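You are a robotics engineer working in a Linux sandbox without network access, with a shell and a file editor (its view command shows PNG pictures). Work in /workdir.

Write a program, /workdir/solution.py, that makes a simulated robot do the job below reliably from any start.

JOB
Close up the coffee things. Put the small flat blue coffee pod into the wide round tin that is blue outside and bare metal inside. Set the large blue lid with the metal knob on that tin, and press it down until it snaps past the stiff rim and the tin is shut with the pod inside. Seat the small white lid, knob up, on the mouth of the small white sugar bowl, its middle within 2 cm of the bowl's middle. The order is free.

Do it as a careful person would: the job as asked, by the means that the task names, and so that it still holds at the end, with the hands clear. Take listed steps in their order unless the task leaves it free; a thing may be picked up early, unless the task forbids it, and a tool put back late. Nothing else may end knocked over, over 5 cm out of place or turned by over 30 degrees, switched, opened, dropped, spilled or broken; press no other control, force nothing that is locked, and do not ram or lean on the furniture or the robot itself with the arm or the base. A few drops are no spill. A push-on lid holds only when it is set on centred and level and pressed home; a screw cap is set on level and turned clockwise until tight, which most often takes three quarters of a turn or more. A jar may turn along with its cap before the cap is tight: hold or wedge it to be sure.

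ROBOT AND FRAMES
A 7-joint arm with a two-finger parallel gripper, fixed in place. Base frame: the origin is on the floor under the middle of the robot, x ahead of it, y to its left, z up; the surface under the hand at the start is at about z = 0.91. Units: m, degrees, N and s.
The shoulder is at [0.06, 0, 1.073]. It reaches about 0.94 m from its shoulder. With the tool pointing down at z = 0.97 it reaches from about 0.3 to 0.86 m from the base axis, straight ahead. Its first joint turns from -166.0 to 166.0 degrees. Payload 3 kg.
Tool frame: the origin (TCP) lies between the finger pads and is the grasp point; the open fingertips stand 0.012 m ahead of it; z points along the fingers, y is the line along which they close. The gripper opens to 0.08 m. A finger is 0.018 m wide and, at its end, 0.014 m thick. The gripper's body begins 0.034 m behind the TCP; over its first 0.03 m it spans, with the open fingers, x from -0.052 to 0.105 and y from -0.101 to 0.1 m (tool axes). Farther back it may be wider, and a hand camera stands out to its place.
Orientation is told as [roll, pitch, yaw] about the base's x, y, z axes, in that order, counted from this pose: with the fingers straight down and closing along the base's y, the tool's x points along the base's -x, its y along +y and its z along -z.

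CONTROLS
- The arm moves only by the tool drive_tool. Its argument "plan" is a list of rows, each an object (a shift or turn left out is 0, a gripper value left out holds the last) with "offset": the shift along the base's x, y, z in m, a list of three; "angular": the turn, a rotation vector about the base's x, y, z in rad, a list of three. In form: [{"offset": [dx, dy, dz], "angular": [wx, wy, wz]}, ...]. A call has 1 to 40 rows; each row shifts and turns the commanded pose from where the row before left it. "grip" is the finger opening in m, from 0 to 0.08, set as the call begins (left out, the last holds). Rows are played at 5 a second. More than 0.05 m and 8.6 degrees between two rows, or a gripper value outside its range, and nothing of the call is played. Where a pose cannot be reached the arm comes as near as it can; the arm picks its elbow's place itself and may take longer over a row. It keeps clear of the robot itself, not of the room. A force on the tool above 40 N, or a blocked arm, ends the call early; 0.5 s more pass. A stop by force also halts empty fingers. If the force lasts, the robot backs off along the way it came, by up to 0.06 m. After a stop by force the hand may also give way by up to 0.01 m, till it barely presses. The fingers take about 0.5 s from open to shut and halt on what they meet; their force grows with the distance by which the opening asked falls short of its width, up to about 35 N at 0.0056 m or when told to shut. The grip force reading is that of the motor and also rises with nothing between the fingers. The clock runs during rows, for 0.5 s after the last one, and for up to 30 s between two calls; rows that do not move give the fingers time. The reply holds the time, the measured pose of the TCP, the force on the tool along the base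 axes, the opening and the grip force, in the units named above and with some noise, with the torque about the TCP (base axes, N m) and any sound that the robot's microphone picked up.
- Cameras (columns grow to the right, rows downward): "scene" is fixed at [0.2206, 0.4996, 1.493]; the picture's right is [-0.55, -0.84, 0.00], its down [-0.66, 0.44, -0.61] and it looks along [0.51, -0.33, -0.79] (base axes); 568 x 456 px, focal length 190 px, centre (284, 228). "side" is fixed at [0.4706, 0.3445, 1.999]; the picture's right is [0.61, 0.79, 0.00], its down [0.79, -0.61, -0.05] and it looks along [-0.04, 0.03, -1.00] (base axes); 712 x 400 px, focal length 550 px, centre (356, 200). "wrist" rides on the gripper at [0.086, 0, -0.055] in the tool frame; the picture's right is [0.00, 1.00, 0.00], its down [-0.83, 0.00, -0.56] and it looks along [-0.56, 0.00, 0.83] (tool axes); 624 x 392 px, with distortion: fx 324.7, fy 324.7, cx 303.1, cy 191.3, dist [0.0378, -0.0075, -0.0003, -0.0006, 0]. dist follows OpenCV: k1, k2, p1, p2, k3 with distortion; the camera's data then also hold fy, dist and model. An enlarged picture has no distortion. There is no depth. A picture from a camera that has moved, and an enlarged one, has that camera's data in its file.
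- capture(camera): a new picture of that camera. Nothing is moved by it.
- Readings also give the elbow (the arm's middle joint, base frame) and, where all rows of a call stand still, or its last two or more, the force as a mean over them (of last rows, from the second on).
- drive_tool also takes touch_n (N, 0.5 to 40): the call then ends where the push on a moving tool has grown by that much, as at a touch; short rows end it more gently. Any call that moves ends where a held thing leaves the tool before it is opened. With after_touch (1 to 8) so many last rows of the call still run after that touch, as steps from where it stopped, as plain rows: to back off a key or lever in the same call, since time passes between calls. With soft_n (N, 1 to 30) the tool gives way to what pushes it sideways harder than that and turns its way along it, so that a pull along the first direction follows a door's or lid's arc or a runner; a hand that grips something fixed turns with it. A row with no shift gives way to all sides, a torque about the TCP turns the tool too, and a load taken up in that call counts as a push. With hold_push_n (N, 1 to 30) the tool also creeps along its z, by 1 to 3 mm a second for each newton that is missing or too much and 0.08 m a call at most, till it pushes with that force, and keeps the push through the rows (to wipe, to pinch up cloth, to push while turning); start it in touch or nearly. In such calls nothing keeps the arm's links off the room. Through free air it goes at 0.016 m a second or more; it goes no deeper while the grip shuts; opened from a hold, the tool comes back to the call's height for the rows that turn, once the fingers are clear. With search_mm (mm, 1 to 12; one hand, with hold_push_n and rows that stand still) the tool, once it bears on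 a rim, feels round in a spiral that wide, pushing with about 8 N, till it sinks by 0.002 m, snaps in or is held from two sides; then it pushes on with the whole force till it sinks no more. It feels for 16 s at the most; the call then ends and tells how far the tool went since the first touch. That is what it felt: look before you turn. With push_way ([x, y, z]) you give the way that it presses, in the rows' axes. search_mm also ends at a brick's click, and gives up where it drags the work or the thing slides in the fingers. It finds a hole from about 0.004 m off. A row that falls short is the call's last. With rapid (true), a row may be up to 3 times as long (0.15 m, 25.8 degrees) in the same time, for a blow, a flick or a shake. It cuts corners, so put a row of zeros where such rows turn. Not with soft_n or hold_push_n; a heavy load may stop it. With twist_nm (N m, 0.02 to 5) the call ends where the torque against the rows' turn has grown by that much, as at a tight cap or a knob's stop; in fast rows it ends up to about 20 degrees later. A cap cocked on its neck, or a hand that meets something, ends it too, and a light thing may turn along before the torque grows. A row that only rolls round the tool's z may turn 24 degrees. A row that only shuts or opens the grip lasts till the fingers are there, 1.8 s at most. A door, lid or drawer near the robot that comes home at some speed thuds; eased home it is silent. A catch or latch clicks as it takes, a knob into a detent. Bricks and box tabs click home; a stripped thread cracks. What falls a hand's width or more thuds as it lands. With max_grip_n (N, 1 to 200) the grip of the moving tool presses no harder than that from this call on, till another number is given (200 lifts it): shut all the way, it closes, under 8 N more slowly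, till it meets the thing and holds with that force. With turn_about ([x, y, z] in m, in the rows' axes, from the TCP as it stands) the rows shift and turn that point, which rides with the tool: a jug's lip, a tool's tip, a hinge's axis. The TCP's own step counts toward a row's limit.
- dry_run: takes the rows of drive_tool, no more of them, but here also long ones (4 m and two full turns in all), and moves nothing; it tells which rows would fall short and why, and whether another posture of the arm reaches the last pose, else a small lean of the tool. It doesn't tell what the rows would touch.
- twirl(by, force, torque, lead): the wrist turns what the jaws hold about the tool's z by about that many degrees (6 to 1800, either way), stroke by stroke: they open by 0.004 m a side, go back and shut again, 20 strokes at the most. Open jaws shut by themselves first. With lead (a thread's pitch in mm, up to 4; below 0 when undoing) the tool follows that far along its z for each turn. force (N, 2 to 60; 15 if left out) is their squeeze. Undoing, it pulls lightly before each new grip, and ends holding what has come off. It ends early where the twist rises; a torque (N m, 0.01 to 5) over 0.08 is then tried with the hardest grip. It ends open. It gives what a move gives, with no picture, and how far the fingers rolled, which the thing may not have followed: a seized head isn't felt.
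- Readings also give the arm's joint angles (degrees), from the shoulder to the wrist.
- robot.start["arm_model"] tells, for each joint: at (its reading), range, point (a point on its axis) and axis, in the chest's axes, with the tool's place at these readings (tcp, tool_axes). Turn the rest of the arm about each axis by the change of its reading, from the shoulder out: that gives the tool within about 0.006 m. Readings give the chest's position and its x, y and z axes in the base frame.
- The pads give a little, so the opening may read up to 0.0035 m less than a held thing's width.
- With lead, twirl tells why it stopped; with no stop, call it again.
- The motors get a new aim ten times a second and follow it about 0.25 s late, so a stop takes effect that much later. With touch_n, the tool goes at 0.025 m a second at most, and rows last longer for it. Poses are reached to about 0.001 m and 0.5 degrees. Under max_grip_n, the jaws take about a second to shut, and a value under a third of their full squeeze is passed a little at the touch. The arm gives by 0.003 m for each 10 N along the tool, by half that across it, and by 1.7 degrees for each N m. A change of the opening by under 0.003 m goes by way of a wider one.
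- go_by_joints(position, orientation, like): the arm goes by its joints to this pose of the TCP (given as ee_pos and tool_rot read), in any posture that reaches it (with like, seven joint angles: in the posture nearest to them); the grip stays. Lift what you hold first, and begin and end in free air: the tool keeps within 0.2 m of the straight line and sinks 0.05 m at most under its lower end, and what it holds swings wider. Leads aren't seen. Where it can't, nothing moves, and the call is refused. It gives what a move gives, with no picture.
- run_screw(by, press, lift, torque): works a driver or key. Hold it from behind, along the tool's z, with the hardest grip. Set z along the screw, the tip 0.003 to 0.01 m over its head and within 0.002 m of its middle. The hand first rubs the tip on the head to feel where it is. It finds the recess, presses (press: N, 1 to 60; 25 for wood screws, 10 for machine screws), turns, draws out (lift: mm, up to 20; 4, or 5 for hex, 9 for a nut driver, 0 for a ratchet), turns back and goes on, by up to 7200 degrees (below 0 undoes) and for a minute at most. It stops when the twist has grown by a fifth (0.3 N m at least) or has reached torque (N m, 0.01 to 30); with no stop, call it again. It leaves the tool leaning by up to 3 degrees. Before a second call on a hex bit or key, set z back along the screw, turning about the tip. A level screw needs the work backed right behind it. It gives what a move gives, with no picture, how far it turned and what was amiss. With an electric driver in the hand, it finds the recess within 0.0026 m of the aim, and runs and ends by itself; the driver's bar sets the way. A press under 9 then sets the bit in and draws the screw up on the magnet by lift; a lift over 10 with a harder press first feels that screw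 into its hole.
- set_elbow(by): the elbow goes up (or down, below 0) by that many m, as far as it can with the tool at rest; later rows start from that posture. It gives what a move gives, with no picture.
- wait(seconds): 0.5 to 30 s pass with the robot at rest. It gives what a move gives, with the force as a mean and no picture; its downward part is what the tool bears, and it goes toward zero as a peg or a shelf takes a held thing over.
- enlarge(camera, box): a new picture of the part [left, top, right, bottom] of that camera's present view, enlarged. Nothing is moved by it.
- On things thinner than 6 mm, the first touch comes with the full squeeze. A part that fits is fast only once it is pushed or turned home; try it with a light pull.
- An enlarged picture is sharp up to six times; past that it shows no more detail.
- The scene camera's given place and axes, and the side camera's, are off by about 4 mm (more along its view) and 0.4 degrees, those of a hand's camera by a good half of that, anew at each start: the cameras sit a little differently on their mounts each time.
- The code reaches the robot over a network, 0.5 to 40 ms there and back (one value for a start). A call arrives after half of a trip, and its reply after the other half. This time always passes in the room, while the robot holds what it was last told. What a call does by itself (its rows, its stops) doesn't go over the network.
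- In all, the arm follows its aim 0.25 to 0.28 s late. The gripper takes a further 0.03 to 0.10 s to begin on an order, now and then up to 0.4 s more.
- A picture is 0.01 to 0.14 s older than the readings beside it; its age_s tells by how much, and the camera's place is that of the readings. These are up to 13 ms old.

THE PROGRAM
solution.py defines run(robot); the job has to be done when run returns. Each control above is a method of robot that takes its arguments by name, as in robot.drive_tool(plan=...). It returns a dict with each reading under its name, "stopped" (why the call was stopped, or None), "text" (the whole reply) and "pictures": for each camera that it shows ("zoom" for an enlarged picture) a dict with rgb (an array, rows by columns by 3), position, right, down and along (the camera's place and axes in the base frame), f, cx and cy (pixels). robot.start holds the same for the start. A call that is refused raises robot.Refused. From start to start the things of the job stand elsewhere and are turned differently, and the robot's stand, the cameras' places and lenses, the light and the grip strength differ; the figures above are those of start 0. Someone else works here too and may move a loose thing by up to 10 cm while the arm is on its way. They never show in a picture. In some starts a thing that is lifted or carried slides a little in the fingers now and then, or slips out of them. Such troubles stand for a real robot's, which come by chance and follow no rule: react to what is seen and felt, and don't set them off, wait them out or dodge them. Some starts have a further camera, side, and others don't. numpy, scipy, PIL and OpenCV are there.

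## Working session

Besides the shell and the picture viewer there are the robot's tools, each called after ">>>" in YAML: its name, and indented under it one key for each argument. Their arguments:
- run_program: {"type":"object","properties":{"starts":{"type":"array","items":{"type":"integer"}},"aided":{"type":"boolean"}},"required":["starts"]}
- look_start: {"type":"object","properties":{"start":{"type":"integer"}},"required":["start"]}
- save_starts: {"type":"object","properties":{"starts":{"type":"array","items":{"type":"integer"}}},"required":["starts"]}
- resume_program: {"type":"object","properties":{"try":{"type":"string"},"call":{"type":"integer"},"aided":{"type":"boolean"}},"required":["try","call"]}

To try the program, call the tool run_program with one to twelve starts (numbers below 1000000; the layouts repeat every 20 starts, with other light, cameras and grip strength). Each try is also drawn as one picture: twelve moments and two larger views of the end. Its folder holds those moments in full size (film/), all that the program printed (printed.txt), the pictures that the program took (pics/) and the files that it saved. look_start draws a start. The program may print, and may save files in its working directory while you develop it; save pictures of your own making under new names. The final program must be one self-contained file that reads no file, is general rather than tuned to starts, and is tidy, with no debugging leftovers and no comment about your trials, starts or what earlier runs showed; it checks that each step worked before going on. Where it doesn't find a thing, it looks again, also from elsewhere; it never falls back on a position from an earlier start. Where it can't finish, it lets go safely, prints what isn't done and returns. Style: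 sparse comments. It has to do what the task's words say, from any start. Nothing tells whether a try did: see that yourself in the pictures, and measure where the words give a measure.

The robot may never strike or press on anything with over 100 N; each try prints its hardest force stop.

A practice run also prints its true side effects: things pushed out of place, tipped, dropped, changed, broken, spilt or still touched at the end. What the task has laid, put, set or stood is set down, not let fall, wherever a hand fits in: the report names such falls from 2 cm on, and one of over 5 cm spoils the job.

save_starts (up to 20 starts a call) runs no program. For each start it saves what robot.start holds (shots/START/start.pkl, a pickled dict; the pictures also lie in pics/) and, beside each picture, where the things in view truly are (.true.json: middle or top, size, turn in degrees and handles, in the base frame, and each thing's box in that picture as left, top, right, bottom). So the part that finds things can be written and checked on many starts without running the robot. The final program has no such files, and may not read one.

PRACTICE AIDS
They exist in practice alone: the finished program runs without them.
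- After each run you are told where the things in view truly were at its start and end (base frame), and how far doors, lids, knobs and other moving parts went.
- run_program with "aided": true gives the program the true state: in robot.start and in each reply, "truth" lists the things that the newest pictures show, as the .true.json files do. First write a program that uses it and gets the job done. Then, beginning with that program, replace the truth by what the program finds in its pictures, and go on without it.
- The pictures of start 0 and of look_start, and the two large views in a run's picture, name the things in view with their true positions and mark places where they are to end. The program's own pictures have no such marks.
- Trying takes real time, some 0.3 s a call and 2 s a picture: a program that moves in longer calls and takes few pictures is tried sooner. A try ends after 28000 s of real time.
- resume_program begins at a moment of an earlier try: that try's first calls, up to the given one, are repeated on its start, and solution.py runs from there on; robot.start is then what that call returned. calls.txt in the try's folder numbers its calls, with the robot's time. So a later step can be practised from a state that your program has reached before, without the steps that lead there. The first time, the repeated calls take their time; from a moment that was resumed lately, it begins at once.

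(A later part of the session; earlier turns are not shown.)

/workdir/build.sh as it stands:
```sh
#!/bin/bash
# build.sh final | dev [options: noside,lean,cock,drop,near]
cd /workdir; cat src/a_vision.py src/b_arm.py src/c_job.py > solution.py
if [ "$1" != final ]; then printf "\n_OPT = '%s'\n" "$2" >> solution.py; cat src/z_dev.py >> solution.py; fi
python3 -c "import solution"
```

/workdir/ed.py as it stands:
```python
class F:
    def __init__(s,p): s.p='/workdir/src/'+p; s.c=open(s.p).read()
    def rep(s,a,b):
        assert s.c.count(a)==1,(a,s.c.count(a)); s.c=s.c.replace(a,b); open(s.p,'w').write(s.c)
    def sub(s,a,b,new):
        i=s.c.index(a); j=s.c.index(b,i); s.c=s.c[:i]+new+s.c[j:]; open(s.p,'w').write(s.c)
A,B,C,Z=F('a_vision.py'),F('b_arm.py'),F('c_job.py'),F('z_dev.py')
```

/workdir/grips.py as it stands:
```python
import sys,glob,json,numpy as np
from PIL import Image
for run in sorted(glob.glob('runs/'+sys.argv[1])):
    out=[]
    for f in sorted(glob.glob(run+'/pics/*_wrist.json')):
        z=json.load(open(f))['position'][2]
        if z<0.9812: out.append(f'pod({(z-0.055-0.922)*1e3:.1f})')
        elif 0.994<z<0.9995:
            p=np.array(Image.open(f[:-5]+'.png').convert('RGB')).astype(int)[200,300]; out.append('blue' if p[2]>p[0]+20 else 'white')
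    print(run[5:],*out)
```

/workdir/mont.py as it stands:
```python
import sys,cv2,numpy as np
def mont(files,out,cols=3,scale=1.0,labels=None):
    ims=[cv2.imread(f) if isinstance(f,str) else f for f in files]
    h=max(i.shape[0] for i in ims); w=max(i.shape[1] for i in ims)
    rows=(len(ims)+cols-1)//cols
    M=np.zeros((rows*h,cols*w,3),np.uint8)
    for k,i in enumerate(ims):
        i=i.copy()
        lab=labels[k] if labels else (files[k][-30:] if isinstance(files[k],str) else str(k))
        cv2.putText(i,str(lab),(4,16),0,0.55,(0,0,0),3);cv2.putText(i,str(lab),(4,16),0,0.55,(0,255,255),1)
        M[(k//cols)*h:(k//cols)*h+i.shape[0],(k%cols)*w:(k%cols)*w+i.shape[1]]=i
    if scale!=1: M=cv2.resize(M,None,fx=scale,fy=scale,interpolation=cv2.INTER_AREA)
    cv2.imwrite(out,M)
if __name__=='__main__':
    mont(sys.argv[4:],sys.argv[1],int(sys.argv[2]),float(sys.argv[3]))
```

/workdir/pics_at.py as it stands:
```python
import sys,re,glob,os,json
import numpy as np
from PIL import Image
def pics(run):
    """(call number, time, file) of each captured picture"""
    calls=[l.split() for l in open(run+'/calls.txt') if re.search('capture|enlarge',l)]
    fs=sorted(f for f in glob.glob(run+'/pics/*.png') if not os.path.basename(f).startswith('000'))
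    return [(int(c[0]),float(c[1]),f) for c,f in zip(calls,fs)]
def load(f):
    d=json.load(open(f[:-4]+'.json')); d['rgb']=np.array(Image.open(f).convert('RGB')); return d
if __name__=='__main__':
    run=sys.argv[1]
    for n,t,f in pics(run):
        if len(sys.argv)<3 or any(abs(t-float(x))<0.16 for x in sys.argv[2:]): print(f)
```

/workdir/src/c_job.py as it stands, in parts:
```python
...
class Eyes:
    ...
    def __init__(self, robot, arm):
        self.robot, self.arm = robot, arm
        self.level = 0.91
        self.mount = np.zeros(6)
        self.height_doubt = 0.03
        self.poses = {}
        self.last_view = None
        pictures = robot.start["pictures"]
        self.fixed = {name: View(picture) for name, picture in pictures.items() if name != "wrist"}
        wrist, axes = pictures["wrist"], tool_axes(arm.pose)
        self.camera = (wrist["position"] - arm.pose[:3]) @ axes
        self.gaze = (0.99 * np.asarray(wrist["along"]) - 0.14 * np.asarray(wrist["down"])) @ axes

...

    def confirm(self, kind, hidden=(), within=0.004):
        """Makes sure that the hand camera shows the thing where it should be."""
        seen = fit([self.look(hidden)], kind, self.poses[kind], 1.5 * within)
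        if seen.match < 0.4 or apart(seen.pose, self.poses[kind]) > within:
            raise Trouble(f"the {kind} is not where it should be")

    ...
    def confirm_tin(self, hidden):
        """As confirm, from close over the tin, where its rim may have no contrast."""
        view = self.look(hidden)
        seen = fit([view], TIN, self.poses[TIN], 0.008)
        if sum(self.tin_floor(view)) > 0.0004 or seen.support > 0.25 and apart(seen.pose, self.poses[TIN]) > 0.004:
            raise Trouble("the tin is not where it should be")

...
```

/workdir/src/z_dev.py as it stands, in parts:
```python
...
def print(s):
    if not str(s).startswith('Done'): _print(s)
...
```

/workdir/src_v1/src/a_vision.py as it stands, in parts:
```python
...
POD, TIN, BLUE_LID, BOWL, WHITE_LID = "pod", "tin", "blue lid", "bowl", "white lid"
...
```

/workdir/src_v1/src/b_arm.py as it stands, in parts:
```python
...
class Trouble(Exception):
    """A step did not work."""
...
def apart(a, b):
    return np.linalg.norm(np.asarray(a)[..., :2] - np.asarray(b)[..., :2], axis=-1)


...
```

```bash
cd /workdir && L=runs/040_start3008/log.txt; grep -E "MISHAP|locate\['pod|confirm\['pod" $L | cut -c1-110 | head -22; grep -B5 "confirm\['pod'\] TROUBLE" $L | grep -E "drive|capture" | cut -c1-120 | head -12; python3 - <<'E'
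import re,cv2
from pics_at import pics
from mont import mont
run='runs/040_start3008'; P={n:f for n,t,f in pics(run)}; ns=[]
for l in open(run+'/log.txt'):
    m=re.match(r'\s+(\d+) capture',l)
    if m: c=int(m[1])
    if "confirm['pod']" in l or "locate['pod']" in l: ns.append((c,'loc' if 'locate' in l else 'BAD' if 'TROUBLE' in l else 'ok'))
print(ns); i=[k for k,x in enumerate(ns) if x[1]=='BAD'][0]; s=ns[i-2:i+2]
mont([P[n] for n,_ in s],'m.png',2,1,[str(x) for x in s])
E
```

```text
* t9.4 locate['pod'] -> [0.2463,0.3941,0.91,0.0,0.0] err[0.3,2.1,0.0] tilt 0.0/0
* t37.8 locate['pod'] -> [0.2451,0.3919,0.9098,0.0,0.0] err[-0.9,-0.1,-0.2] tilt 0.0/0
* t42.1 confirm['pod'] -> None 
* t45.5 confirm['pod'] -> None 
* MISHAP pod gap 0.020
* t65.2 locate['pod'] -> [0.2589,0.4061,0.9098,0.0,0.0] err[-1.1,0.1,-0.2] tilt 0.0/0
* t67.0 confirm['pod'] -> None 
* t71.0 confirm['pod'] -> None 
* t105.8 locate['pod'] -> [0.2914,0.48,0.9098,0.0,0.0] err[-0.6,0.0,-0.2] tilt 0.0/0
* t108.2 confirm['pod'] -> None 
* t113.0 confirm['pod'] TROUBLE the pod is not where it should be
* t118.1 locate['pod'] -> [0.2911,0.48,0.9098,0.0,0.0] err[-0.9,-0.0,-0.2] tilt 0.0/0
* t120.5 confirm['pod'] -> None 
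* t124.5 confirm['pod'] TROUBLE the pod is not where it should be
* t129.5 locate['pod'] -> [0.2911,0.4804,0.9098,0.0,0.0] err[-0.9,0.4,-0.2] tilt 0.0/0
* t132.0 confirm['pod'] -> None 
* t136.7 confirm['pod'] TROUBLE the pod is not where it should be
* t141.7 locate['pod'] -> [0.291,0.4801,0.9098,0.0,0.0] err[-1.0,0.1,-0.2] tilt 0.0/0
* t144.2 confirm['pod'] -> None 
* t148.3 confirm['pod'] TROUBLE the pod is not where it should be
* t153.4 locate['pod'] -> [0.2912,0.48,0.9098,0.0,0.0] err[-0.8,-0.0,-0.2] tilt 0.0/0
* t155.8 confirm['pod'] -> None 
  98 drive n1  t112.3 [0.29,0.4785,0.9315] [0.1,-24.3,58.5] F0.3 g0.062 J[57,5,5,146,-18,5,21] 
  99 drive n1  t113.0 [0.29,0.4784,0.9306] [0.1,-24.3,58.5] F-0.2 g0.062 J[57,5,4,146,-18,5,21] 
  102 capture 
  114 drive n13 {'touch_n': 5} t123.7 [0.29,0.4772,0.9305] [-0.1,-23.8,58.7] F-0.3 g0.0615 J[55,5,7,146,-19,6,21] 
  115 drive n1  t124.5 [0.2899,0.4788,0.9303] [-0.1,-23.8,58.7] F0.0 g0.0615 J[55,5,7,146,-19,6,21] 
  118 capture 
  131 drive n1  t135.9 [0.2904,0.4796,0.9307] [0.0,-23.9,58.5] F0.3 g0.0615 J[53,5,9,145,-20,6,22] 
  132 drive n1  t136.7 [0.2897,0.4788,0.9305] [0.0,-23.9,58.5] F0.6 g0.0615 J[53,5,9,146,-20,6,22] 
  135 capture 
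  147 drive n14 {'touch_n': 5} t147.6 [0.2876,0.4795,0.9301] [-0.1,-24.1,58.9] F-0.2 g0.0616 J[51,5,10,146,-22,6,24] 
  148 drive n1  t148.3 [0.2899,0.4785,0.9309] [0.0,-24.1,58.9] F0.4 g0.0616 J[51,5,11,146,-20,6,22] 
  151 capture 
[(9, 'loc'), (36, 'loc'), (39, 'ok'), (43, 'ok'), (59, 'loc'), (62, 'ok'), (67, 'ok'), (93, 'loc'), (96, 'ok'), (102, 'BAD'), (110, 'loc'), (113, 'ok'), (118, 'BAD'), (126, 'loc'), (129, 'ok'), (135, 'BAD'), (143, 'loc'), (146, 'ok'), (151, 'BAD'), (159, 'loc'), (162, 'ok'), (168, 'BAD'), (176, 'loc'), (179, 'ok'), (185, 'BAD'), (193, 'loc'), (196, 'ok'), (201, 'BAD'), (209, 'loc'), (212, 'ok'), (217, 'BAD'), (225, 'loc'), (228, 'ok'), (233, 'BAD'), (241, 'loc'), (244, 'ok'), (249, 'BAD'), (258, 'loc'), (261, 'ok'), (267, 'BAD'), (275, 'loc'), (278, 'ok'), (282, 'ok'), (302, 'loc'), (305, 'ok'), (312, 'ok')]
```

View /workdir/m.png

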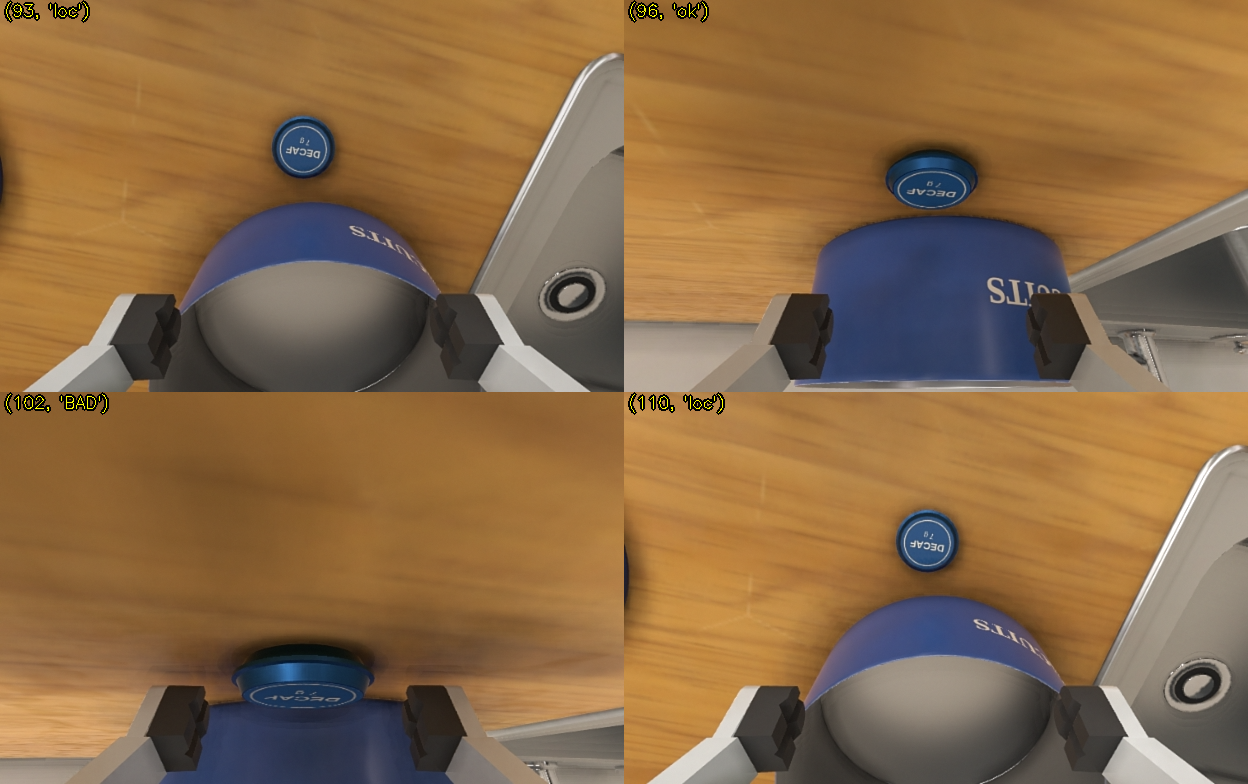

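```bash
cd /workdir && python3 - <<'E'
from ed import *
C.rep('''        self.last_view = None
''','''        self.last_view = None
        self.doubted = []
''')
C.rep('''    def confirm(self, kind, hidden=(), within=0.004):''','''    def doubt(self, kind):
        """Asks for a new look at the thing, unless two such looks have found it still in this place."""
        if sum(apart(self.poses[kind], place) < 0.002 for place in self.doubted) < 2:
            self.doubted.append(self.poses[kind])
            raise Trouble(f"the {kind} does not show where it should be")

    def confirm(self, kind, hidden=(), within=0.004):''')
C.rep('''            raise Trouble(f"the {kind} is not where it should be")''','''            self.doubt(kind)''')
C.rep('''            raise Trouble("the tin is not where it should be")''','''            self.doubt(TIN)''')
E
./build.sh dev near
```

```text
(no output)
```

>>> run_program:
  starts: [3008,3010,3014]
  aided: true

```text
start 3008: the program ran to its end; ended at 309 s after 314 calls; force stops 0; side effects: none; picture: runs/041_start3008/film.png
truly, at the start (base frame, m): decaf pod middle [0.246, 0.392, 0.915], turned 134.0 degrees; biscuit tin middle [0.358, 0.602, 0.952], turned -71.0 degrees; sugar bowl lid middle [0.436, 0.198, 0.928], turned 37.0 degrees; sugar bowl middle [0.282, 0.288, 0.942], turned -1.0 degrees; lid middle [0.557, 0.317, 0.927], turned -135.0 degrees
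truly, at the end (base frame, m): decaf pod middle [0.316, 0.632, 0.919], turned -63.0 degrees; biscuit tin middle [0.358, 0.604, 0.952], turned -71.0 degrees; sugar bowl lid middle [0.282, 0.287, 0.986], turned -31.0 degrees; sugar bowl middle [0.282, 0.288, 0.942], turned -1.0 degrees; lid middle [0.358, 0.604, 0.997], turned -107.0 degrees
truly, parts that move: tap lever turns from 0 (shut) to 40 (open) degrees: -0 at the start, -0 to -0 on the way, -0 at the end; tap spout turns from 0 (shut) to 60 (open) degrees: 0 at the start, 0 to 0 on the way, 0 at the end
Setback: dev mishap
Setback: the pod does not show where it should be
Setback: the pod lay badly and is put down for a better grip
Setback: dev mishap
Setback: the white lid lay badly and is put down for a better grip

start 3010: the program ran to its end; ended at 297 s after 303 calls; force stops 0; side effects: none; picture: runs/041_start3010/film.png
truly, at the start (base frame, m): decaf pod middle [0.207, 0.496, 0.915], turned 47.0 degrees; biscuit tin middle [0.439, 0.595, 0.952], turned -130.0 degrees; sugar bowl lid middle [0.373, 0.12, 0.928], turned 138.0 degrees; sugar bowl middle [0.245, 0.245, 0.942], turned -46.0 degrees; lid middle [0.562, 0.4, 0.927], turned -135.0 degrees
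truly, at the end (base frame, m): decaf pod middle [0.464, 0.646, 0.919], turned 139.0 degrees; biscuit tin middle [0.499, 0.614, 0.952], turned -130.0 degrees; sugar bowl lid middle [0.244, 0.246, 0.986], turned -24.0 degrees; sugar bowl middle [0.245, 0.245, 0.942], turned -46.0 degrees; lid middle [0.499, 0.614, 0.998], turned -120.0 degrees
truly, parts that move: tap lever turns from 0 (shut) to 40 (open) degrees: -0 at the start, -0 to -0 on the way, -0 at the end
Setback: dev mishap
Setback: the pod lay badly and is put down for a better grip
Setback: dev mishap
Setback: the white lid lay badly and is put down for a better grip

start 3014: the program ran to its end; ended at 263 s after 272 calls; force stops 0; side effects: none; picture: runs/041_start3014/film.png
truly, at the start (base frame, m): decaf pod middle [0.204, 0.538, 0.915], turned 174.0 degrees; biscuit tin middle [0.412, 0.623, 0.952], turned -175.0 degrees; sugar bowl lid middle [0.453, 0.122, 0.928], turned -165.0 degrees; sugar bowl middle [0.324, 0.294, 0.942], turned -18.0 degrees
truly, at the end (base frame, m): decaf pod middle [0.377, 0.651, 0.919], turned -55.0 degrees; biscuit tin middle [0.413, 0.624, 0.952], turned -175.0 degrees; sugar bowl lid middle [0.325, 0.293, 0.986], turned 132.0 degrees; sugar bowl middle [0.324, 0.293, 0.942], turned -17.0 degrees; lid middle [0.412, 0.624, 0.997], turned -108.0 degrees
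truly, parts that move: tap spout turns from 0 (shut) to 60 (open) degrees: 0 at the start, 0 to 0 on the way, 0 at the end; tap lever turns from 0 (shut) to 40 (open) degrees: -0 at the start, -0 to -0 on the way, -0 at the end
Setback: dev mishap
Setback: the pod lay badly and is put down for a better grip
Setback: dev mishap
```

```bash
cd /workdir && ./build.sh final; cp solution.py final_v3.py; awk 'length>120' solution.py | wc -l; grep -cE "truth|open\(|pickle|_OPT" solution.py; wc -l solution.py
```

```text
0
0
970 solution.py
```

```bash
cd /workdir && L=runs/041_start3010/log.txt; grep -E "locate\['tin|moved\[|let_go\['pod|MISHAP" $L | cut -c1-130; grep -E "stopped" $L | cut -c1-100 | head -4; cmp solution.py final_v3.py && echo final
```

```text
* t3.1 locate['tin'] -> [0.4387,0.5985,0.91,0.0,0.0] err[-0.3,3.5,0.5] tilt 0.0/0
* t35.2 locate['tin'] -> [0.4395,0.5955,0.9096,0.0,0.0] err[0.5,0.5,0.1] tilt 0.0/0
* MISHAP pod gap 0.024
* t54.5 let_go['pod'] -> None [([0.207,0.496,0.915],0),([0.439,0.595,0.952],0)]
* t80.0 let_go['pod'] -> None [([0.31,0.541,0.915],0),([0.439,0.595,0.952],0)]
* t87.7 locate['tin'] -> [0.4395,0.5955,0.9096,0.0,0.0] err[0.5,0.5,0.1] tilt 0.0/0
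* t106.6 let_go['pod'] -> None [([0.273,0.538,0.915],0),([0.498,0.614,0.952],0)]
* t111.8 locate['tin'] -> [0.4989,0.6144,0.9096,0.0,0.0] err[0.9,0.4,0.1] tilt 0.0/0
* t135.7 let_go['pod'] -> None [([0.464,0.646,0.919],0),([0.498,0.614,0.952],0)]
* t140.3 locate['tin'] -> [0.4992,0.6146,0.9096,0.0,0.0] err[1.2,0.6,0.1] tilt 0.0/0
* MISHAP white lid gap 0.012
  55 drive n17 {'touch_n': 3.0} t53.2 [0.2076,0.4968,0.9231] [-0.1,-0.1,67.3] F-0.3 g0.0407 J[55,8,1
  81 drive n15 {'touch_n': 3.0} t78.6 [0.3084,0.5405,0.9267] [0.3,34.9,-169.7] F-0.3 g0.041 J[46,17,
  108 drive n16 {'touch_n': 3.0} t105.2 [0.2728,0.5381,0.9256] [0.1,-24.1,23.0] F0.4 g0.0405 J[53,13
  175 drive n16 {'touch_n': 4} t165.8 [0.4994,0.615,1.0142] [-0.2,-0.1,70.8] F0.1 g0.0204 J[45,44,16
final
```

>>> run_program:
  starts: [64000,64001,64002,64003,64004,64005,64006,64007,64008,64009]

```text
start 64000: the program ran to its end; ended at 124 s after 126 calls; force stops 0; side effects: none; picture: runs/042_start64000/film.png
truly, at the start (base frame, m): decaf pod middle [0.338, 0.314, 0.915], turned 38.0 degrees; biscuit tin middle [0.416, 0.594, 0.952], turned 74.0 degrees; sugar bowl lid middle [0.479, 0.3, 0.928], turned -130.0 degrees; sugar bowl middle [0.378, 0.2, 0.942], turned 160.0 degrees; lid middle [0.67, 0.429, 0.927], turned -135.0 degrees; sponge middle [0.778, 0.226, 0.926]
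truly, at the end (base frame, m): decaf pod middle [0.377, 0.627, 0.919], turned 108.0 degrees; biscuit tin middle [0.415, 0.595, 0.952], turned 74.0 degrees; sugar bowl lid middle [0.379, 0.201, 0.986], turned -134.0 degrees; sugar bowl middle [0.378, 0.2, 0.942], turned 160.0 degrees; lid middle [0.415, 0.595, 0.999], turned -113.0 degrees; sponge middle [0.778, 0.226, 0.926]
truly, parts that move: spray bottle trigger turns from 0 (shut) to 20 (open) degrees: -0 at the start, -0 to -0 on the way, -0 at the end; tap lever turns from 0 (shut) to 40 (open) degrees: -0 at the start, -0 to -0 on the way, -0 at the end; tap spout turns from 0 (shut) to 60 (open) degrees: 0 at the start, 0 to 0 on the way, 0 at the end
Done: pod in the tin
Done: tin shut
Done: lid on the sugar bowl

start 64001: the program ran to its end; ended at 124 s after 129 calls; force stops 0; side effects: none; picture: runs/042_start64001/film.png
truly, at the start (base frame, m): decaf pod middle [0.255, 0.347, 0.915], turned 109.0 degrees; biscuit tin middle [0.461, 0.535, 0.952], turned -149.0 degrees; sugar bowl lid middle [0.452, 0.094, 0.928], turned 31.0 degrees; sugar bowl middle [0.375, 0.228, 0.942], turned 13.0 degrees; lid middle [0.588, 0.277, 0.927], turned -135.0 degrees
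truly, at the end (base frame, m): decaf pod middle [0.423, 0.569, 0.919], turned 55.0 degrees; biscuit tin middle [0.46, 0.536, 0.952], turned -148.0 degrees; sugar bowl lid middle [0.376, 0.229, 0.986], turned 50.0 degrees; sugar bowl middle [0.375, 0.228, 0.942], turned 13.0 degrees; lid middle [0.46, 0.537, 0.997], turned -111.0 degrees; sponge middle [0.813, 0.191, 0.926]
truly, parts that move: tap lever turns from 0 (shut) to 40 (open) degrees: -0 at the start, -0 to -0 on the way, -0 at the end
Done: pod in the tin
Done: tin shut
Done: lid on the sugar bowl

start 64002: the program ran to its end; ended at 143 s after 150 calls; force stops 0; side effects: none; picture: runs/042_start64002/film.png
truly, at the start (base frame, m): decaf pod middle [0.278, 0.269, 0.915], turned 10.0 degrees; biscuit tin middle [0.329, 0.608, 0.952], turned -42.0 degrees; sugar bowl lid middle [0.488, 0.165, 0.928], turned 107.0 degrees; sugar bowl middle [0.308, 0.373, 0.942], turned -141.0 degrees
truly, at the end (base frame, m): decaf pod middle [0.288, 0.633, 0.919], turned -23.0 degrees; biscuit tin middle [0.329, 0.608, 0.952], turned -42.0 degrees; sugar bowl lid middle [0.308, 0.373, 0.986], turned 138.0 degrees; sugar bowl middle [0.308, 0.373, 0.942], turned -141.0 degrees; lid middle [0.329, 0.608, 0.997], turned -104.0 degrees
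truly, parts that move: tap spout turns from 0 (shut) to 60 (open) degrees: 0 at the start, 0 to 0 on the way, 0 at the end; sink unit cupboard door turns from 0 (shut) to 94 (open) degrees: 0 at the start, 0 to 0 on the way, 0 at the end; tap lever turns from 0 (shut) to 40 (open) degrees: -0 at the start, -0 to -0 on the way, -0 at the end
Setback: it slipped out of the fingers
Done: pod in the tin
Done: tin shut
Done: lid on the sugar bowl

start 64003: the program ran to its end; ended at 133 s after 133 calls; force stops 0; side effects: none; picture: runs/042_start64003/film.png
truly, at the start (base frame, m): decaf pod middle [0.375, 0.706, 0.915], turned 136.0 degrees; biscuit tin middle [0.45, 0.561, 0.952], turned -130.0 degrees; sugar bowl lid middle [0.467, 0.148, 0.928], turned 98.0 degrees; sugar bowl middle [0.506, 0.332, 0.942], turned 162.0 degrees
truly, at the end (base frame, m): decaf pod middle [0.417, 0.593, 0.919], turned -160.0 degrees; biscuit tin middle [0.452, 0.56, 0.952], turned -130.0 degrees; sugar bowl lid middle [0.506, 0.33, 0.986], turned 113.0 degrees; sugar bowl middle [0.506, 0.331, 0.942], turned 162.0 degrees; lid middle [0.452, 0.56, 0.998], turned -116.0 degrees; sponge middle [0.778, 0.226, 0.926]
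truly, parts that move: spray bottle trigger turns from 0 (shut) to 20 (open) degrees: -0 at the start, -0 to -0 on the way, -0 at the end; tap lever turns from 0 (shut) to 40 (open) degrees: -0 at the start, -0 to -0 on the way, -0 at the end; tap spout turns from 0 (shut) to 60 (open) degrees: 0 at the start, 0 to 0 on the way, 0 at the end
Done: pod in the tin
Done: tin shut
Done: lid on the sugar bowl

start 64004: the program ran to its end; ended at 133 s after 137 calls; force stops 0; side effects: none; picture: runs/042_start64004/film.png
truly, at the start (base frame, m): decaf pod middle [0.192, 0.328, 0.915], turned 46.0 degrees; biscuit tin middle [0.332, 0.577, 0.952], turned 131.0 degrees; sugar bowl lid middle [0.514, 0.162, 0.928], turned -65.0 degrees; sugar bowl middle [0.356, 0.331, 0.942], turned -18.0 degrees
truly, at the end (base frame, m): decaf pod middle [0.29, 0.604, 0.919], turned 25.0 degrees; biscuit tin middle [0.332, 0.579, 0.952], turned 131.0 degrees; sugar bowl lid middle [0.357, 0.333, 0.986], turned -39.0 degrees; sugar bowl middle [0.357, 0.332, 0.942], turned -17.0 degrees; lid middle [0.331, 0.578, 0.997], turned -106.0 degrees
truly, parts that move: tap spout turns from 0 (shut) to 60 (open) degrees: 0 at the start, 0 to 0 on the way, 0 at the end; spray bottle trigger turns from 0 (shut) to 20 (open) degrees: -0 at the start, -0 to -0 on the way, -0 at the end; tap lever turns from 0 (shut) to 40 (open) degrees: -0 at the start, -0 to -0 on the way, -0 at the end
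Done: pod in the tin
Done: tin shut
Done: lid on the sugar bowl

start 64005: the program ran to its end; ended at 123 s after 125 calls; force stops 0; side effects: none; picture: runs/042_start64005/film.png
truly, at the start (base frame, m): decaf pod middle [0.493, 0.274, 0.915], turned -127.0 degrees; biscuit tin middle [0.76, 0.195, 0.952], turned 86.0 degrees; sugar bowl lid middle [0.586, -0.125, 0.928], turned 1.0 degrees; sugar bowl middle [0.558, 0.158, 0.942], turned 118.0 degrees
truly, at the end (base frame, m): decaf pod middle [0.751, 0.24, 0.919], turned -113.0 degrees; biscuit tin middle [0.762, 0.195, 0.952], turned 86.0 degrees; sugar bowl lid middle [0.558, 0.158, 0.986], turned 29.0 degrees; sugar bowl middle [0.558, 0.158, 0.942], turned 118.0 degrees; lid middle [0.762, 0.195, 0.997], turned -164.0 degrees
truly, parts that move: spray bottle trigger turns from 0 (shut) to 20 (open) degrees: -0 at the start, -0 to -0 on the way, -0 at the end; tap lever turns from 0 (shut) to 40 (open) degrees: -0 at the start, -0 to -0 on the way, -0 at the end; tap spout turns from 0 (shut) to 60 (open) degrees: 0 at the start, 0 to 0 on the way, 0 at the end
Done: pod in the tin
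Done: tin shut
Done: lid on the sugar bowl

start 64006: the program ran to its end; ended at 148 s after 155 calls; force stops 0; side effects: none; picture: runs/042_start64006/film.png
truly, at the start (base frame, m): decaf pod middle [0.215, 0.392, 0.915], turned -26.0 degrees; biscuit tin middle [0.414, 0.644, 0.952], turned -32.0 degrees; sugar bowl lid middle [0.467, 0.185, 0.928], turned -34.0 degrees; sugar bowl middle [0.339, 0.286, 0.942], turned -43.0 degrees; lid middle [0.635, 0.468, 0.927], turned -135.0 degrees
truly, at the end (base frame, m): decaf pod middle [0.377, 0.673, 0.919], turned -81.0 degrees; biscuit tin middle [0.414, 0.645, 0.952], turned -32.0 degrees; sugar bowl lid middle [0.338, 0.286, 0.986], turned -15.0 degrees; sugar bowl middle [0.339, 0.286, 0.942], turned -43.0 degrees; lid middle [0.414, 0.645, 0.998], turned -113.0 degrees
truly, parts that move: tap spout turns from 0 (shut) to 60 (open) degrees: 0 at the start, 0 to 0 on the way, 0 at the end; spray bottle trigger turns from 0 (shut) to 20 (open) degrees: -0 at the start, -0 to -0 on the way, -0 at the end; tap lever turns from 0 (shut) to 40 (open) degrees: -0 at the start, -0 to -0 on the way, -0 at the end
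Setback: it slipped out of the fingers
Done: pod in the tin
Done: tin shut
Done: lid on the sugar bowl

start 64007: the program ran to its end; ended at 140 s after 139 calls; force stops 0; side effects: none; picture: runs/042_start64007/film.png
truly, at the start (base frame, m): decaf pod middle [0.19, 0.421, 0.915], turned 109.0 degrees; biscuit tin middle [0.344, 0.551, 0.952], turned 47.0 degrees; sugar bowl lid middle [0.561, 0.144, 0.928], turned 153.0 degrees; sugar bowl middle [0.326, 0.299, 0.942], turned 63.0 degrees
truly, at the end (base frame, m): decaf pod middle [0.304, 0.579, 0.919], turned 83.0 degrees; biscuit tin middle [0.344, 0.552, 0.952], turned 48.0 degrees; sugar bowl lid middle [0.326, 0.3, 0.986], turned 179.0 degrees; sugar bowl middle [0.326, 0.299, 0.942], turned 64.0 degrees; lid middle [0.344, 0.552, 0.997], turned -107.0 degrees
truly, parts that move: tap spout turns from 0 (shut) to 60 (open) degrees: 0 at the start, 0 to 0 on the way, 0 at the end; tap lever turns from 0 (shut) to 40 (open) degrees: -0 at the start, -0 to -0 on the way, -0 at the end
Done: pod in the tin
Done: tin shut
Done: lid on the sugar bowl

start 64008: the program ran to its end; ended at 133 s after 136 calls; force stops 0; side effects: none; picture: runs/042_start64008/film.png
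truly, at the start (base frame, m): decaf pod middle [0.246, 0.392, 0.915], turned 134.0 degrees; biscuit tin middle [0.358, 0.603, 0.952], turned -71.0 degrees; sugar bowl lid middle [0.436, 0.198, 0.928], turned 37.0 degrees; sugar bowl middle [0.282, 0.288, 0.942], turned -1.0 degrees
truly, at the end (base frame, m): decaf pod middle [0.319, 0.629, 0.919], turned -156.0 degrees; biscuit tin middle [0.358, 0.604, 0.952], turned -71.0 degrees; sugar bowl lid middle [0.282, 0.288, 0.986], turned 59.0 degrees; sugar bowl middle [0.282, 0.288, 0.942], turned -1.0 degrees; lid middle [0.358, 0.604, 0.997], turned -106.0 degrees
truly, parts that move: tap spout turns from 0 (shut) to 60 (open) degrees: 0 at the start, 0 to 0 on the way, 0 at the end; tap lever turns from 0 (shut) to 40 (open) degrees: -0 at the start, -0 to -0 on the way, -0 at the end
Done: pod in the tin
Done: tin shut
Done: lid on the sugar bowl

start 64009: the program ran to its end; ended at 144 s after 149 calls; force stops 0; side effects: none; picture: runs/042_start64009/film.png
truly, at the start (base frame, m): decaf pod middle [0.286, 0.33, 0.915], turned 134.0 degrees; biscuit tin middle [0.336, 0.524, 0.952], turned -119.0 degrees; sugar bowl lid middle [0.389, 0.151, 0.928], turned 4.0 degrees; sugar bowl middle [0.141, 0.381, 0.942], turned -126.0 degrees
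truly, at the end (base frame, m): decaf pod middle [0.296, 0.553, 0.919], turned 59.0 degrees; biscuit tin middle [0.336, 0.523, 0.952], turned -119.0 degrees; sugar bowl lid middle [0.14, 0.382, 0.986], turned 41.0 degrees; sugar bowl middle [0.141, 0.381, 0.942], turned -126.0 degrees; lid middle [0.336, 0.523, 0.997], turned -110.0 degrees
truly, parts that move: tap spout turns from 0 (shut) to 60 (open) degrees: 0 at the start, 0 to 0 on the way, 0 at the end; tap lever turns from 0 (shut) to 40 (open) degrees: -0 at the start, -0 to -0 on the way, -0 at the end
Setback: the white lid does not show where it should be
Done: pod in the tin
Done: tin shut
Done: lid on the sugar bowl
```

>>> run_program:
  starts: [64010,64011,64012,64013,64014,64015,64016,64017,64018,64019]

```text
start 64010: the program ran to its end; ended at 116 s after 120 calls; force stops 0; side effects: none; picture: runs/043_start64010/film.png
truly, at the start (base frame, m): decaf pod middle [0.207, 0.496, 0.915], turned 47.0 degrees; biscuit tin middle [0.439, 0.595, 0.952], turned -130.0 degrees; sugar bowl lid middle [0.373, 0.12, 0.928], turned 138.0 degrees; sugar bowl middle [0.245, 0.245, 0.942], turned -46.0 degrees
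truly, at the end (base frame, m): decaf pod middle [0.403, 0.627, 0.919], turned 11.0 degrees; biscuit tin middle [0.441, 0.596, 0.952], turned -130.0 degrees; sugar bowl lid middle [0.245, 0.246, 0.986], turned 165.0 degrees; sugar bowl middle [0.245, 0.245, 0.942], turned -46.0 degrees; lid middle [0.441, 0.596, 0.997], turned -117.0 degrees
truly, parts that move: tap lever turns from 0 (shut) to 40 (open) degrees: -0 at the start, -0 to -0 on the way, -0 at the end; tap spout turns from 0 (shut) to 60 (open) degrees: 0 at the start, 0 to 0 on the way, 0 at the end
Done: pod in the tin
Done: tin shut
Done: lid on the sugar bowl

start 64011: the program ran to its end; ended at 126 s after 128 calls; force stops 0; side effects: none; picture: runs/043_start64011/film.png
truly, at the start (base frame, m): decaf pod middle [0.171, 0.471, 0.915], turned -9.0 degrees; biscuit tin middle [0.437, 0.578, 0.952], turned -160.0 degrees; sugar bowl lid middle [0.43, 0.171, 0.928], turned 158.0 degrees; sugar bowl middle [0.31, 0.377, 0.942], turned -152.0 degrees
truly, at the end (base frame, m): decaf pod middle [0.397, 0.611, 0.919], turned -69.0 degrees; biscuit tin middle [0.437, 0.579, 0.952], turned -160.0 degrees; sugar bowl lid middle [0.311, 0.377, 0.986], turned -174.0 degrees; sugar bowl middle [0.31, 0.377, 0.942], turned -151.0 degrees; lid middle [0.437, 0.579, 0.997], turned -112.0 degrees
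truly, parts that move: tap lever turns from 0 (shut) to 40 (open) degrees: -0 at the start, -0 to -0 on the way, -0 at the end
Done: pod in the tin
Done: tin shut
Done: lid on the sugar bowl

start 64012: the program ran to its end; ended at 137 s after 143 calls; force stops 0; side effects: none; picture: runs/043_start64012/film.png
truly, at the start (base frame, m): decaf pod middle [0.425, 0.392, 0.915], turned -17.0 degrees; biscuit tin middle [0.424, 0.674, 0.952], turned 31.0 degrees; sugar bowl lid middle [0.44, 0.202, 0.928], turned -117.0 degrees; sugar bowl middle [0.304, 0.304, 0.942], turned 4.0 degrees
truly, at the end (base frame, m): decaf pod middle [0.383, 0.704, 0.919], turned -16.0 degrees; biscuit tin middle [0.423, 0.674, 0.952], turned 31.0 degrees; sugar bowl lid middle [0.304, 0.305, 0.986], turned -97.0 degrees; sugar bowl middle [0.304, 0.304, 0.942], turned 4.0 degrees; lid middle [0.423, 0.674, 0.998], turned -110.0 degrees
truly, parts that move: tap spout turns from 0 (shut) to 60 (open) degrees: 0 at the start, 0 to 0 on the way, 0 at the end; tap lever turns from 0 (shut) to 40 (open) degrees: -0 at the start, -0 to -0 on the way, -0 at the end
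Setback: the pod does not show where it should be
Done: pod in the tin
Done: tin shut
Done: lid on the sugar bowl

start 64013: the program ran to its end; ended at 146 s after 144 calls; force stops 0; side effects: none; picture: runs/043_start64013/film.png
truly, at the start (base frame, m): decaf pod middle [0.247, 0.346, 0.915], turned 161.0 degrees; biscuit tin middle [0.426, 0.612, 0.952], turned -43.0 degrees; sugar bowl lid middle [0.394, 0.322, 0.928], turned 17.0 degrees; sugar bowl middle [0.172, 0.431, 0.942], turned -103.0 degrees
truly, at the end (base frame, m): decaf pod middle [0.387, 0.64, 0.919], turned 70.0 degrees; biscuit tin middle [0.426, 0.612, 0.952], turned -43.0 degrees; sugar bowl lid middle [0.173, 0.432, 0.986], turned 43.0 degrees; sugar bowl middle [0.173, 0.431, 0.942], turned -103.0 degrees; lid middle [0.426, 0.612, 0.999], turned -106.0 degrees; tap spout middle [0.182, 0.91, 1.182], turned to 0.0 degrees (shut 0.0, open 60.0)
truly, parts that move: tap spout turns from 0 (shut) to 60 (open) degrees: 0 at the start, 0 to 0 on the way, 0 at the end; tap lever turns from 0 (shut) to 40 (open) degrees: -0 at the start, -0 to -0 on the way, -0 at the end
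Setback: the white lid does not show where it should be
Done: pod in the tin
Done: tin shut
Done: lid on the sugar bowl

start 64014: the program ran to its end; ended at 126 s after 129 calls; force stops 0; side effects: none; picture: runs/043_start64014/film.png
truly, at the start (base frame, m): decaf pod middle [0.204, 0.538, 0.915], turned 174.0 degrees; biscuit tin middle [0.412, 0.623, 0.952], turned -175.0 degrees; sugar bowl lid middle [0.453, 0.122, 0.928], turned -165.0 degrees; sugar bowl middle [0.324, 0.294, 0.942], turned -18.0 degrees
truly, at the end (base frame, m): decaf pod middle [0.373, 0.652, 0.919], turned 139.0 degrees; biscuit tin middle [0.411, 0.624, 0.952], turned -175.0 degrees; sugar bowl lid middle [0.324, 0.295, 0.986], turned -138.0 degrees; sugar bowl middle [0.324, 0.294, 0.942], turned -18.0 degrees; lid middle [0.411, 0.624, 0.998], turned -109.0 degrees
truly, parts that move: tap spout turns from 0 (shut) to 60 (open) degrees: 0 at the start, 0 to 0 on the way, 0 at the end; tap lever turns from 0 (shut) to 40 (open) degrees: -0 at the start, -0 to -0 on the way, -0 at the end
Done: pod in the tin
Done: tin shut
Done: lid on the sugar bowl

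start 64015: the program ran to its end; ended at 124 s after 127 calls; force stops 0; side effects: none; picture: runs/043_start64015/film.png
truly, at the start (base frame, m): decaf pod middle [0.368, 0.145, 0.915], turned -25.0 degrees; biscuit tin middle [0.816, 0.153, 0.952], turned 121.0 degrees; sugar bowl lid middle [0.452, -0.02, 0.928], turned 141.0 degrees; sugar bowl middle [0.576, -0.067, 0.942], turned -99.0 degrees
truly, at the end (base frame, m): decaf pod middle [0.811, 0.203, 0.919], turned -59.0 degrees; biscuit tin middle [0.817, 0.153, 0.952], turned 121.0 degrees; sugar bowl lid middle [0.576, -0.066, 0.986], turned 137.0 degrees; sugar bowl middle [0.576, -0.067, 0.942], turned -99.0 degrees; lid middle [0.817, 0.154, 0.999], turned -158.0 degrees; sponge middle [0.66, -0.39, 0.926]; spray bottle middle [1.06, -0.15, 1.161], turned -90.0 degrees
truly, parts that move: spray bottle trigger turns from 0 (shut) to 20 (open) degrees: -0 at the start, -0 to -0 on the way, -0 at the end; tap spout turns from 0 (shut) to 60 (open) degrees: 0 at the start, 0 to 0 on the way, 0 at the end; tap lever turns from 0 (shut) to 40 (open) degrees: -0 at the start, -0 to -0 on the way, -0 at the end
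Done: pod in the tin
Done: tin shut
Done: lid on the sugar bowl

start 64016: the program ran to its end; ended at 132 s after 125 calls; force stops 0; side effects: none; picture: runs/043_start64016/film.png
truly, at the start (base frame, m): decaf pod middle [0.348, 0.427, 0.915], turned 42.0 degrees; biscuit tin middle [0.453, 0.642, 0.952], turned 152.0 degrees; sugar bowl lid middle [0.462, 0.209, 0.928], turned 61.0 degrees; sugar bowl middle [0.329, 0.312, 0.942], turned -28.0 degrees; lid middle [0.658, 0.347, 0.927], turned -135.0 degrees
truly, at the end (base frame, m): decaf pod middle [0.411, 0.673, 0.919], turned -145.0 degrees; biscuit tin middle [0.451, 0.644, 0.952], turned 152.0 degrees; sugar bowl lid middle [0.328, 0.312, 0.986], turned 79.0 degrees; sugar bowl middle [0.329, 0.312, 0.942], turned -28.0 degrees; lid middle [0.451, 0.644, 0.998], turned -108.0 degrees
truly, parts that move: tap spout turns from 0 (shut) to 60 (open) degrees: 0 at the start, 0 to 0 on the way, 0 at the end; tap lever turns from 0 (shut) to 40 (open) degrees: -0 at the start, -0 to -0 on the way, -0 at the end
Done: pod in the tin
Done: tin shut
Done: lid on the sugar bowl

start 64017: the program ran to its end; ended at 128 s after 131 calls; force stops 0; side effects: none; picture: runs/043_start64017/film.png
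truly, at the start (base frame, m): decaf pod middle [0.118, 0.459, 0.915], turned -71.0 degrees; biscuit tin middle [0.418, 0.652, 0.952], turned 69.0 degrees; sugar bowl lid middle [0.353, 0.224, 0.928], turned -148.0 degrees; sugar bowl middle [0.3, 0.383, 0.942], turned 44.0 degrees
truly, at the end (base frame, m): decaf pod middle [0.38, 0.679, 0.919], turned -111.0 degrees; biscuit tin middle [0.42, 0.652, 0.952], turned 69.0 degrees; sugar bowl lid middle [0.3, 0.382, 0.986], turned -129.0 degrees; sugar bowl middle [0.3, 0.383, 0.942], turned 44.0 degrees; lid middle [0.42, 0.652, 0.998], turned -110.0 degrees
truly, parts that move: tap spout turns from 0 (shut) to 60 (open) degrees: 0 at the start, 0 to 0 on the way, 0 at the end; tap lever turns from 0 (shut) to 40 (open) degrees: -0 at the start, -0 to -0 on the way, -0 at the end
Done: pod in the tin
Done: tin shut
Done: lid on the sugar bowl

start 64018: the program ran to its end; ended at 125 s after 128 calls; force stops 0; side effects: none; picture: runs/043_start64018/film.png
truly, at the start (base frame, m): decaf pod middle [0.231, 0.531, 0.915], turned -50.0 degrees; biscuit tin middle [0.392, 0.621, 0.952], turned -160.0 degrees; sugar bowl lid middle [0.477, 0.271, 0.928], turned -43.0 degrees; sugar bowl middle [0.386, 0.168, 0.942], turned 158.0 degrees
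truly, at the end (base frame, m): decaf pod middle [0.356, 0.652, 0.919], turned -67.0 degrees; biscuit tin middle [0.392, 0.62, 0.952], turned -160.0 degrees; sugar bowl lid middle [0.387, 0.168, 0.986], turned -49.0 degrees; sugar bowl middle [0.386, 0.168, 0.942], turned 158.0 degrees; sponge middle [0.778, 0.226, 0.926]
truly, parts that move: tap spout turns from 0 (shut) to 60 (open) degrees: 0 at the start, 0 to 0 on the way, 0 at the end; spray bottle trigger turns from 0 (shut) to 20 (open) degrees: -0 at the start, -0 to -0 on the way, -0 at the end; tap lever turns from 0 (shut) to 40 (open) degrees: -0 at the start, -0 to -0 on the way, -0 at the end
Done: pod in the tin
Done: tin shut
Done: lid on the sugar bowl

start 64019: the program ran to its end; ended at 150 s after 157 calls; force stops 0; side effects: none; picture: runs/043_start64019/film.png
truly, at the start (base frame, m): decaf pod middle [0.119, 0.536, 0.915], turned -168.0 degrees; biscuit tin middle [0.324, 0.624, 0.952], turned 17.0 degrees; sugar bowl lid middle [0.472, 0.294, 0.928], turned -53.0 degrees; sugar bowl middle [0.18, 0.444, 0.942], turned -72.0 degrees
truly, at the end (base frame, m): decaf pod middle [0.279, 0.649, 0.919], turned -140.0 degrees; biscuit tin middle [0.323, 0.623, 0.952], turned 17.0 degrees; sugar bowl lid middle [0.179, 0.445, 0.986], turned -17.0 degrees; sugar bowl middle [0.18, 0.444, 0.942], turned -72.0 degrees; lid middle [0.323, 0.623, 0.998], turned -114.0 degrees
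truly, parts that move: spray bottle trigger turns from 0 (shut) to 20 (open) degrees: -0 at the start, -0 to -0 on the way, -0 at the end; tap spout turns from 0 (shut) to 60 (open) degrees: 0 at the start, 0 to 0 on the way, 0 at the end; tap lever turns from 0 (shut) to 40 (open) degrees: -0 at the start, -0 to -0 on the way, -0 at the end
Setback: the pod does not show where it should be
Done: pod in the tin
Done: tin shut
Done: lid on the sugar bowl
```

View /workdir/runs/043_start64018/film.png

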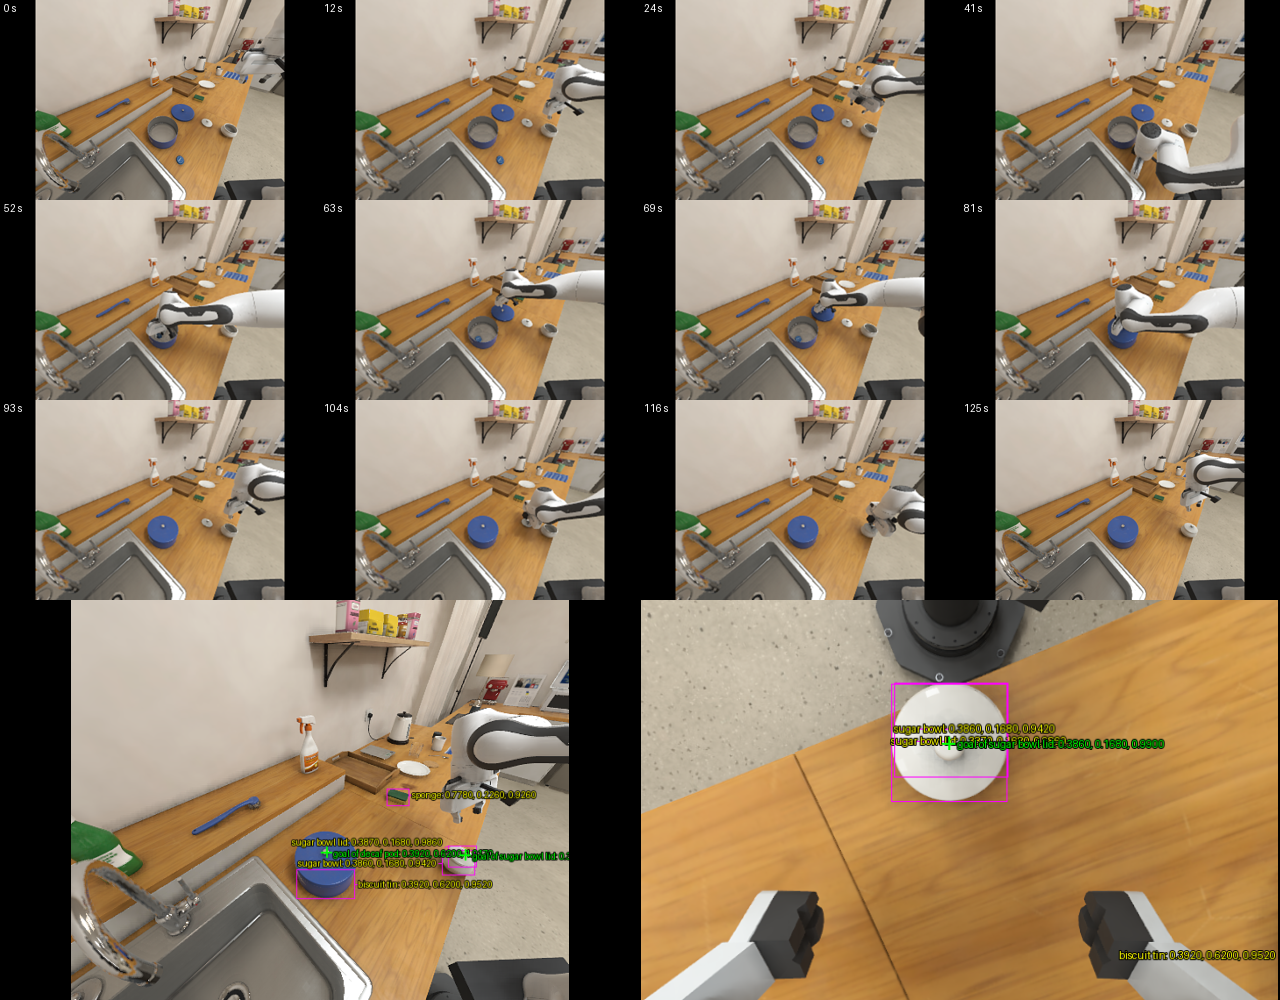

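```bash
cd /workdir && python3 grips.py '042_start6400[26]'; cmp solution.py runs/043_start64019/solution.py && echo "solution.py = tested file"; grep -h -v '^Done' runs/04[23]_*/printed.txt | sort | uniq -c; grep -nE "^(import|from)" solution.py
```

```text
042_start64002 pod(0.9) blue blue white
042_start64006 pod(0.4) blue blue white
solution.py = tested file
      2 Setback: it slipped out of the fingers
      2 Setback: the pod does not show where it should be
      2 Setback: the white lid does not show where it should be
2:from dataclasses import dataclass
3:from itertools import product
5:import cv2
6:import numpy as np
7:from scipy.optimize import least_squares
8:from scipy.spatial.transform import Rotation
```

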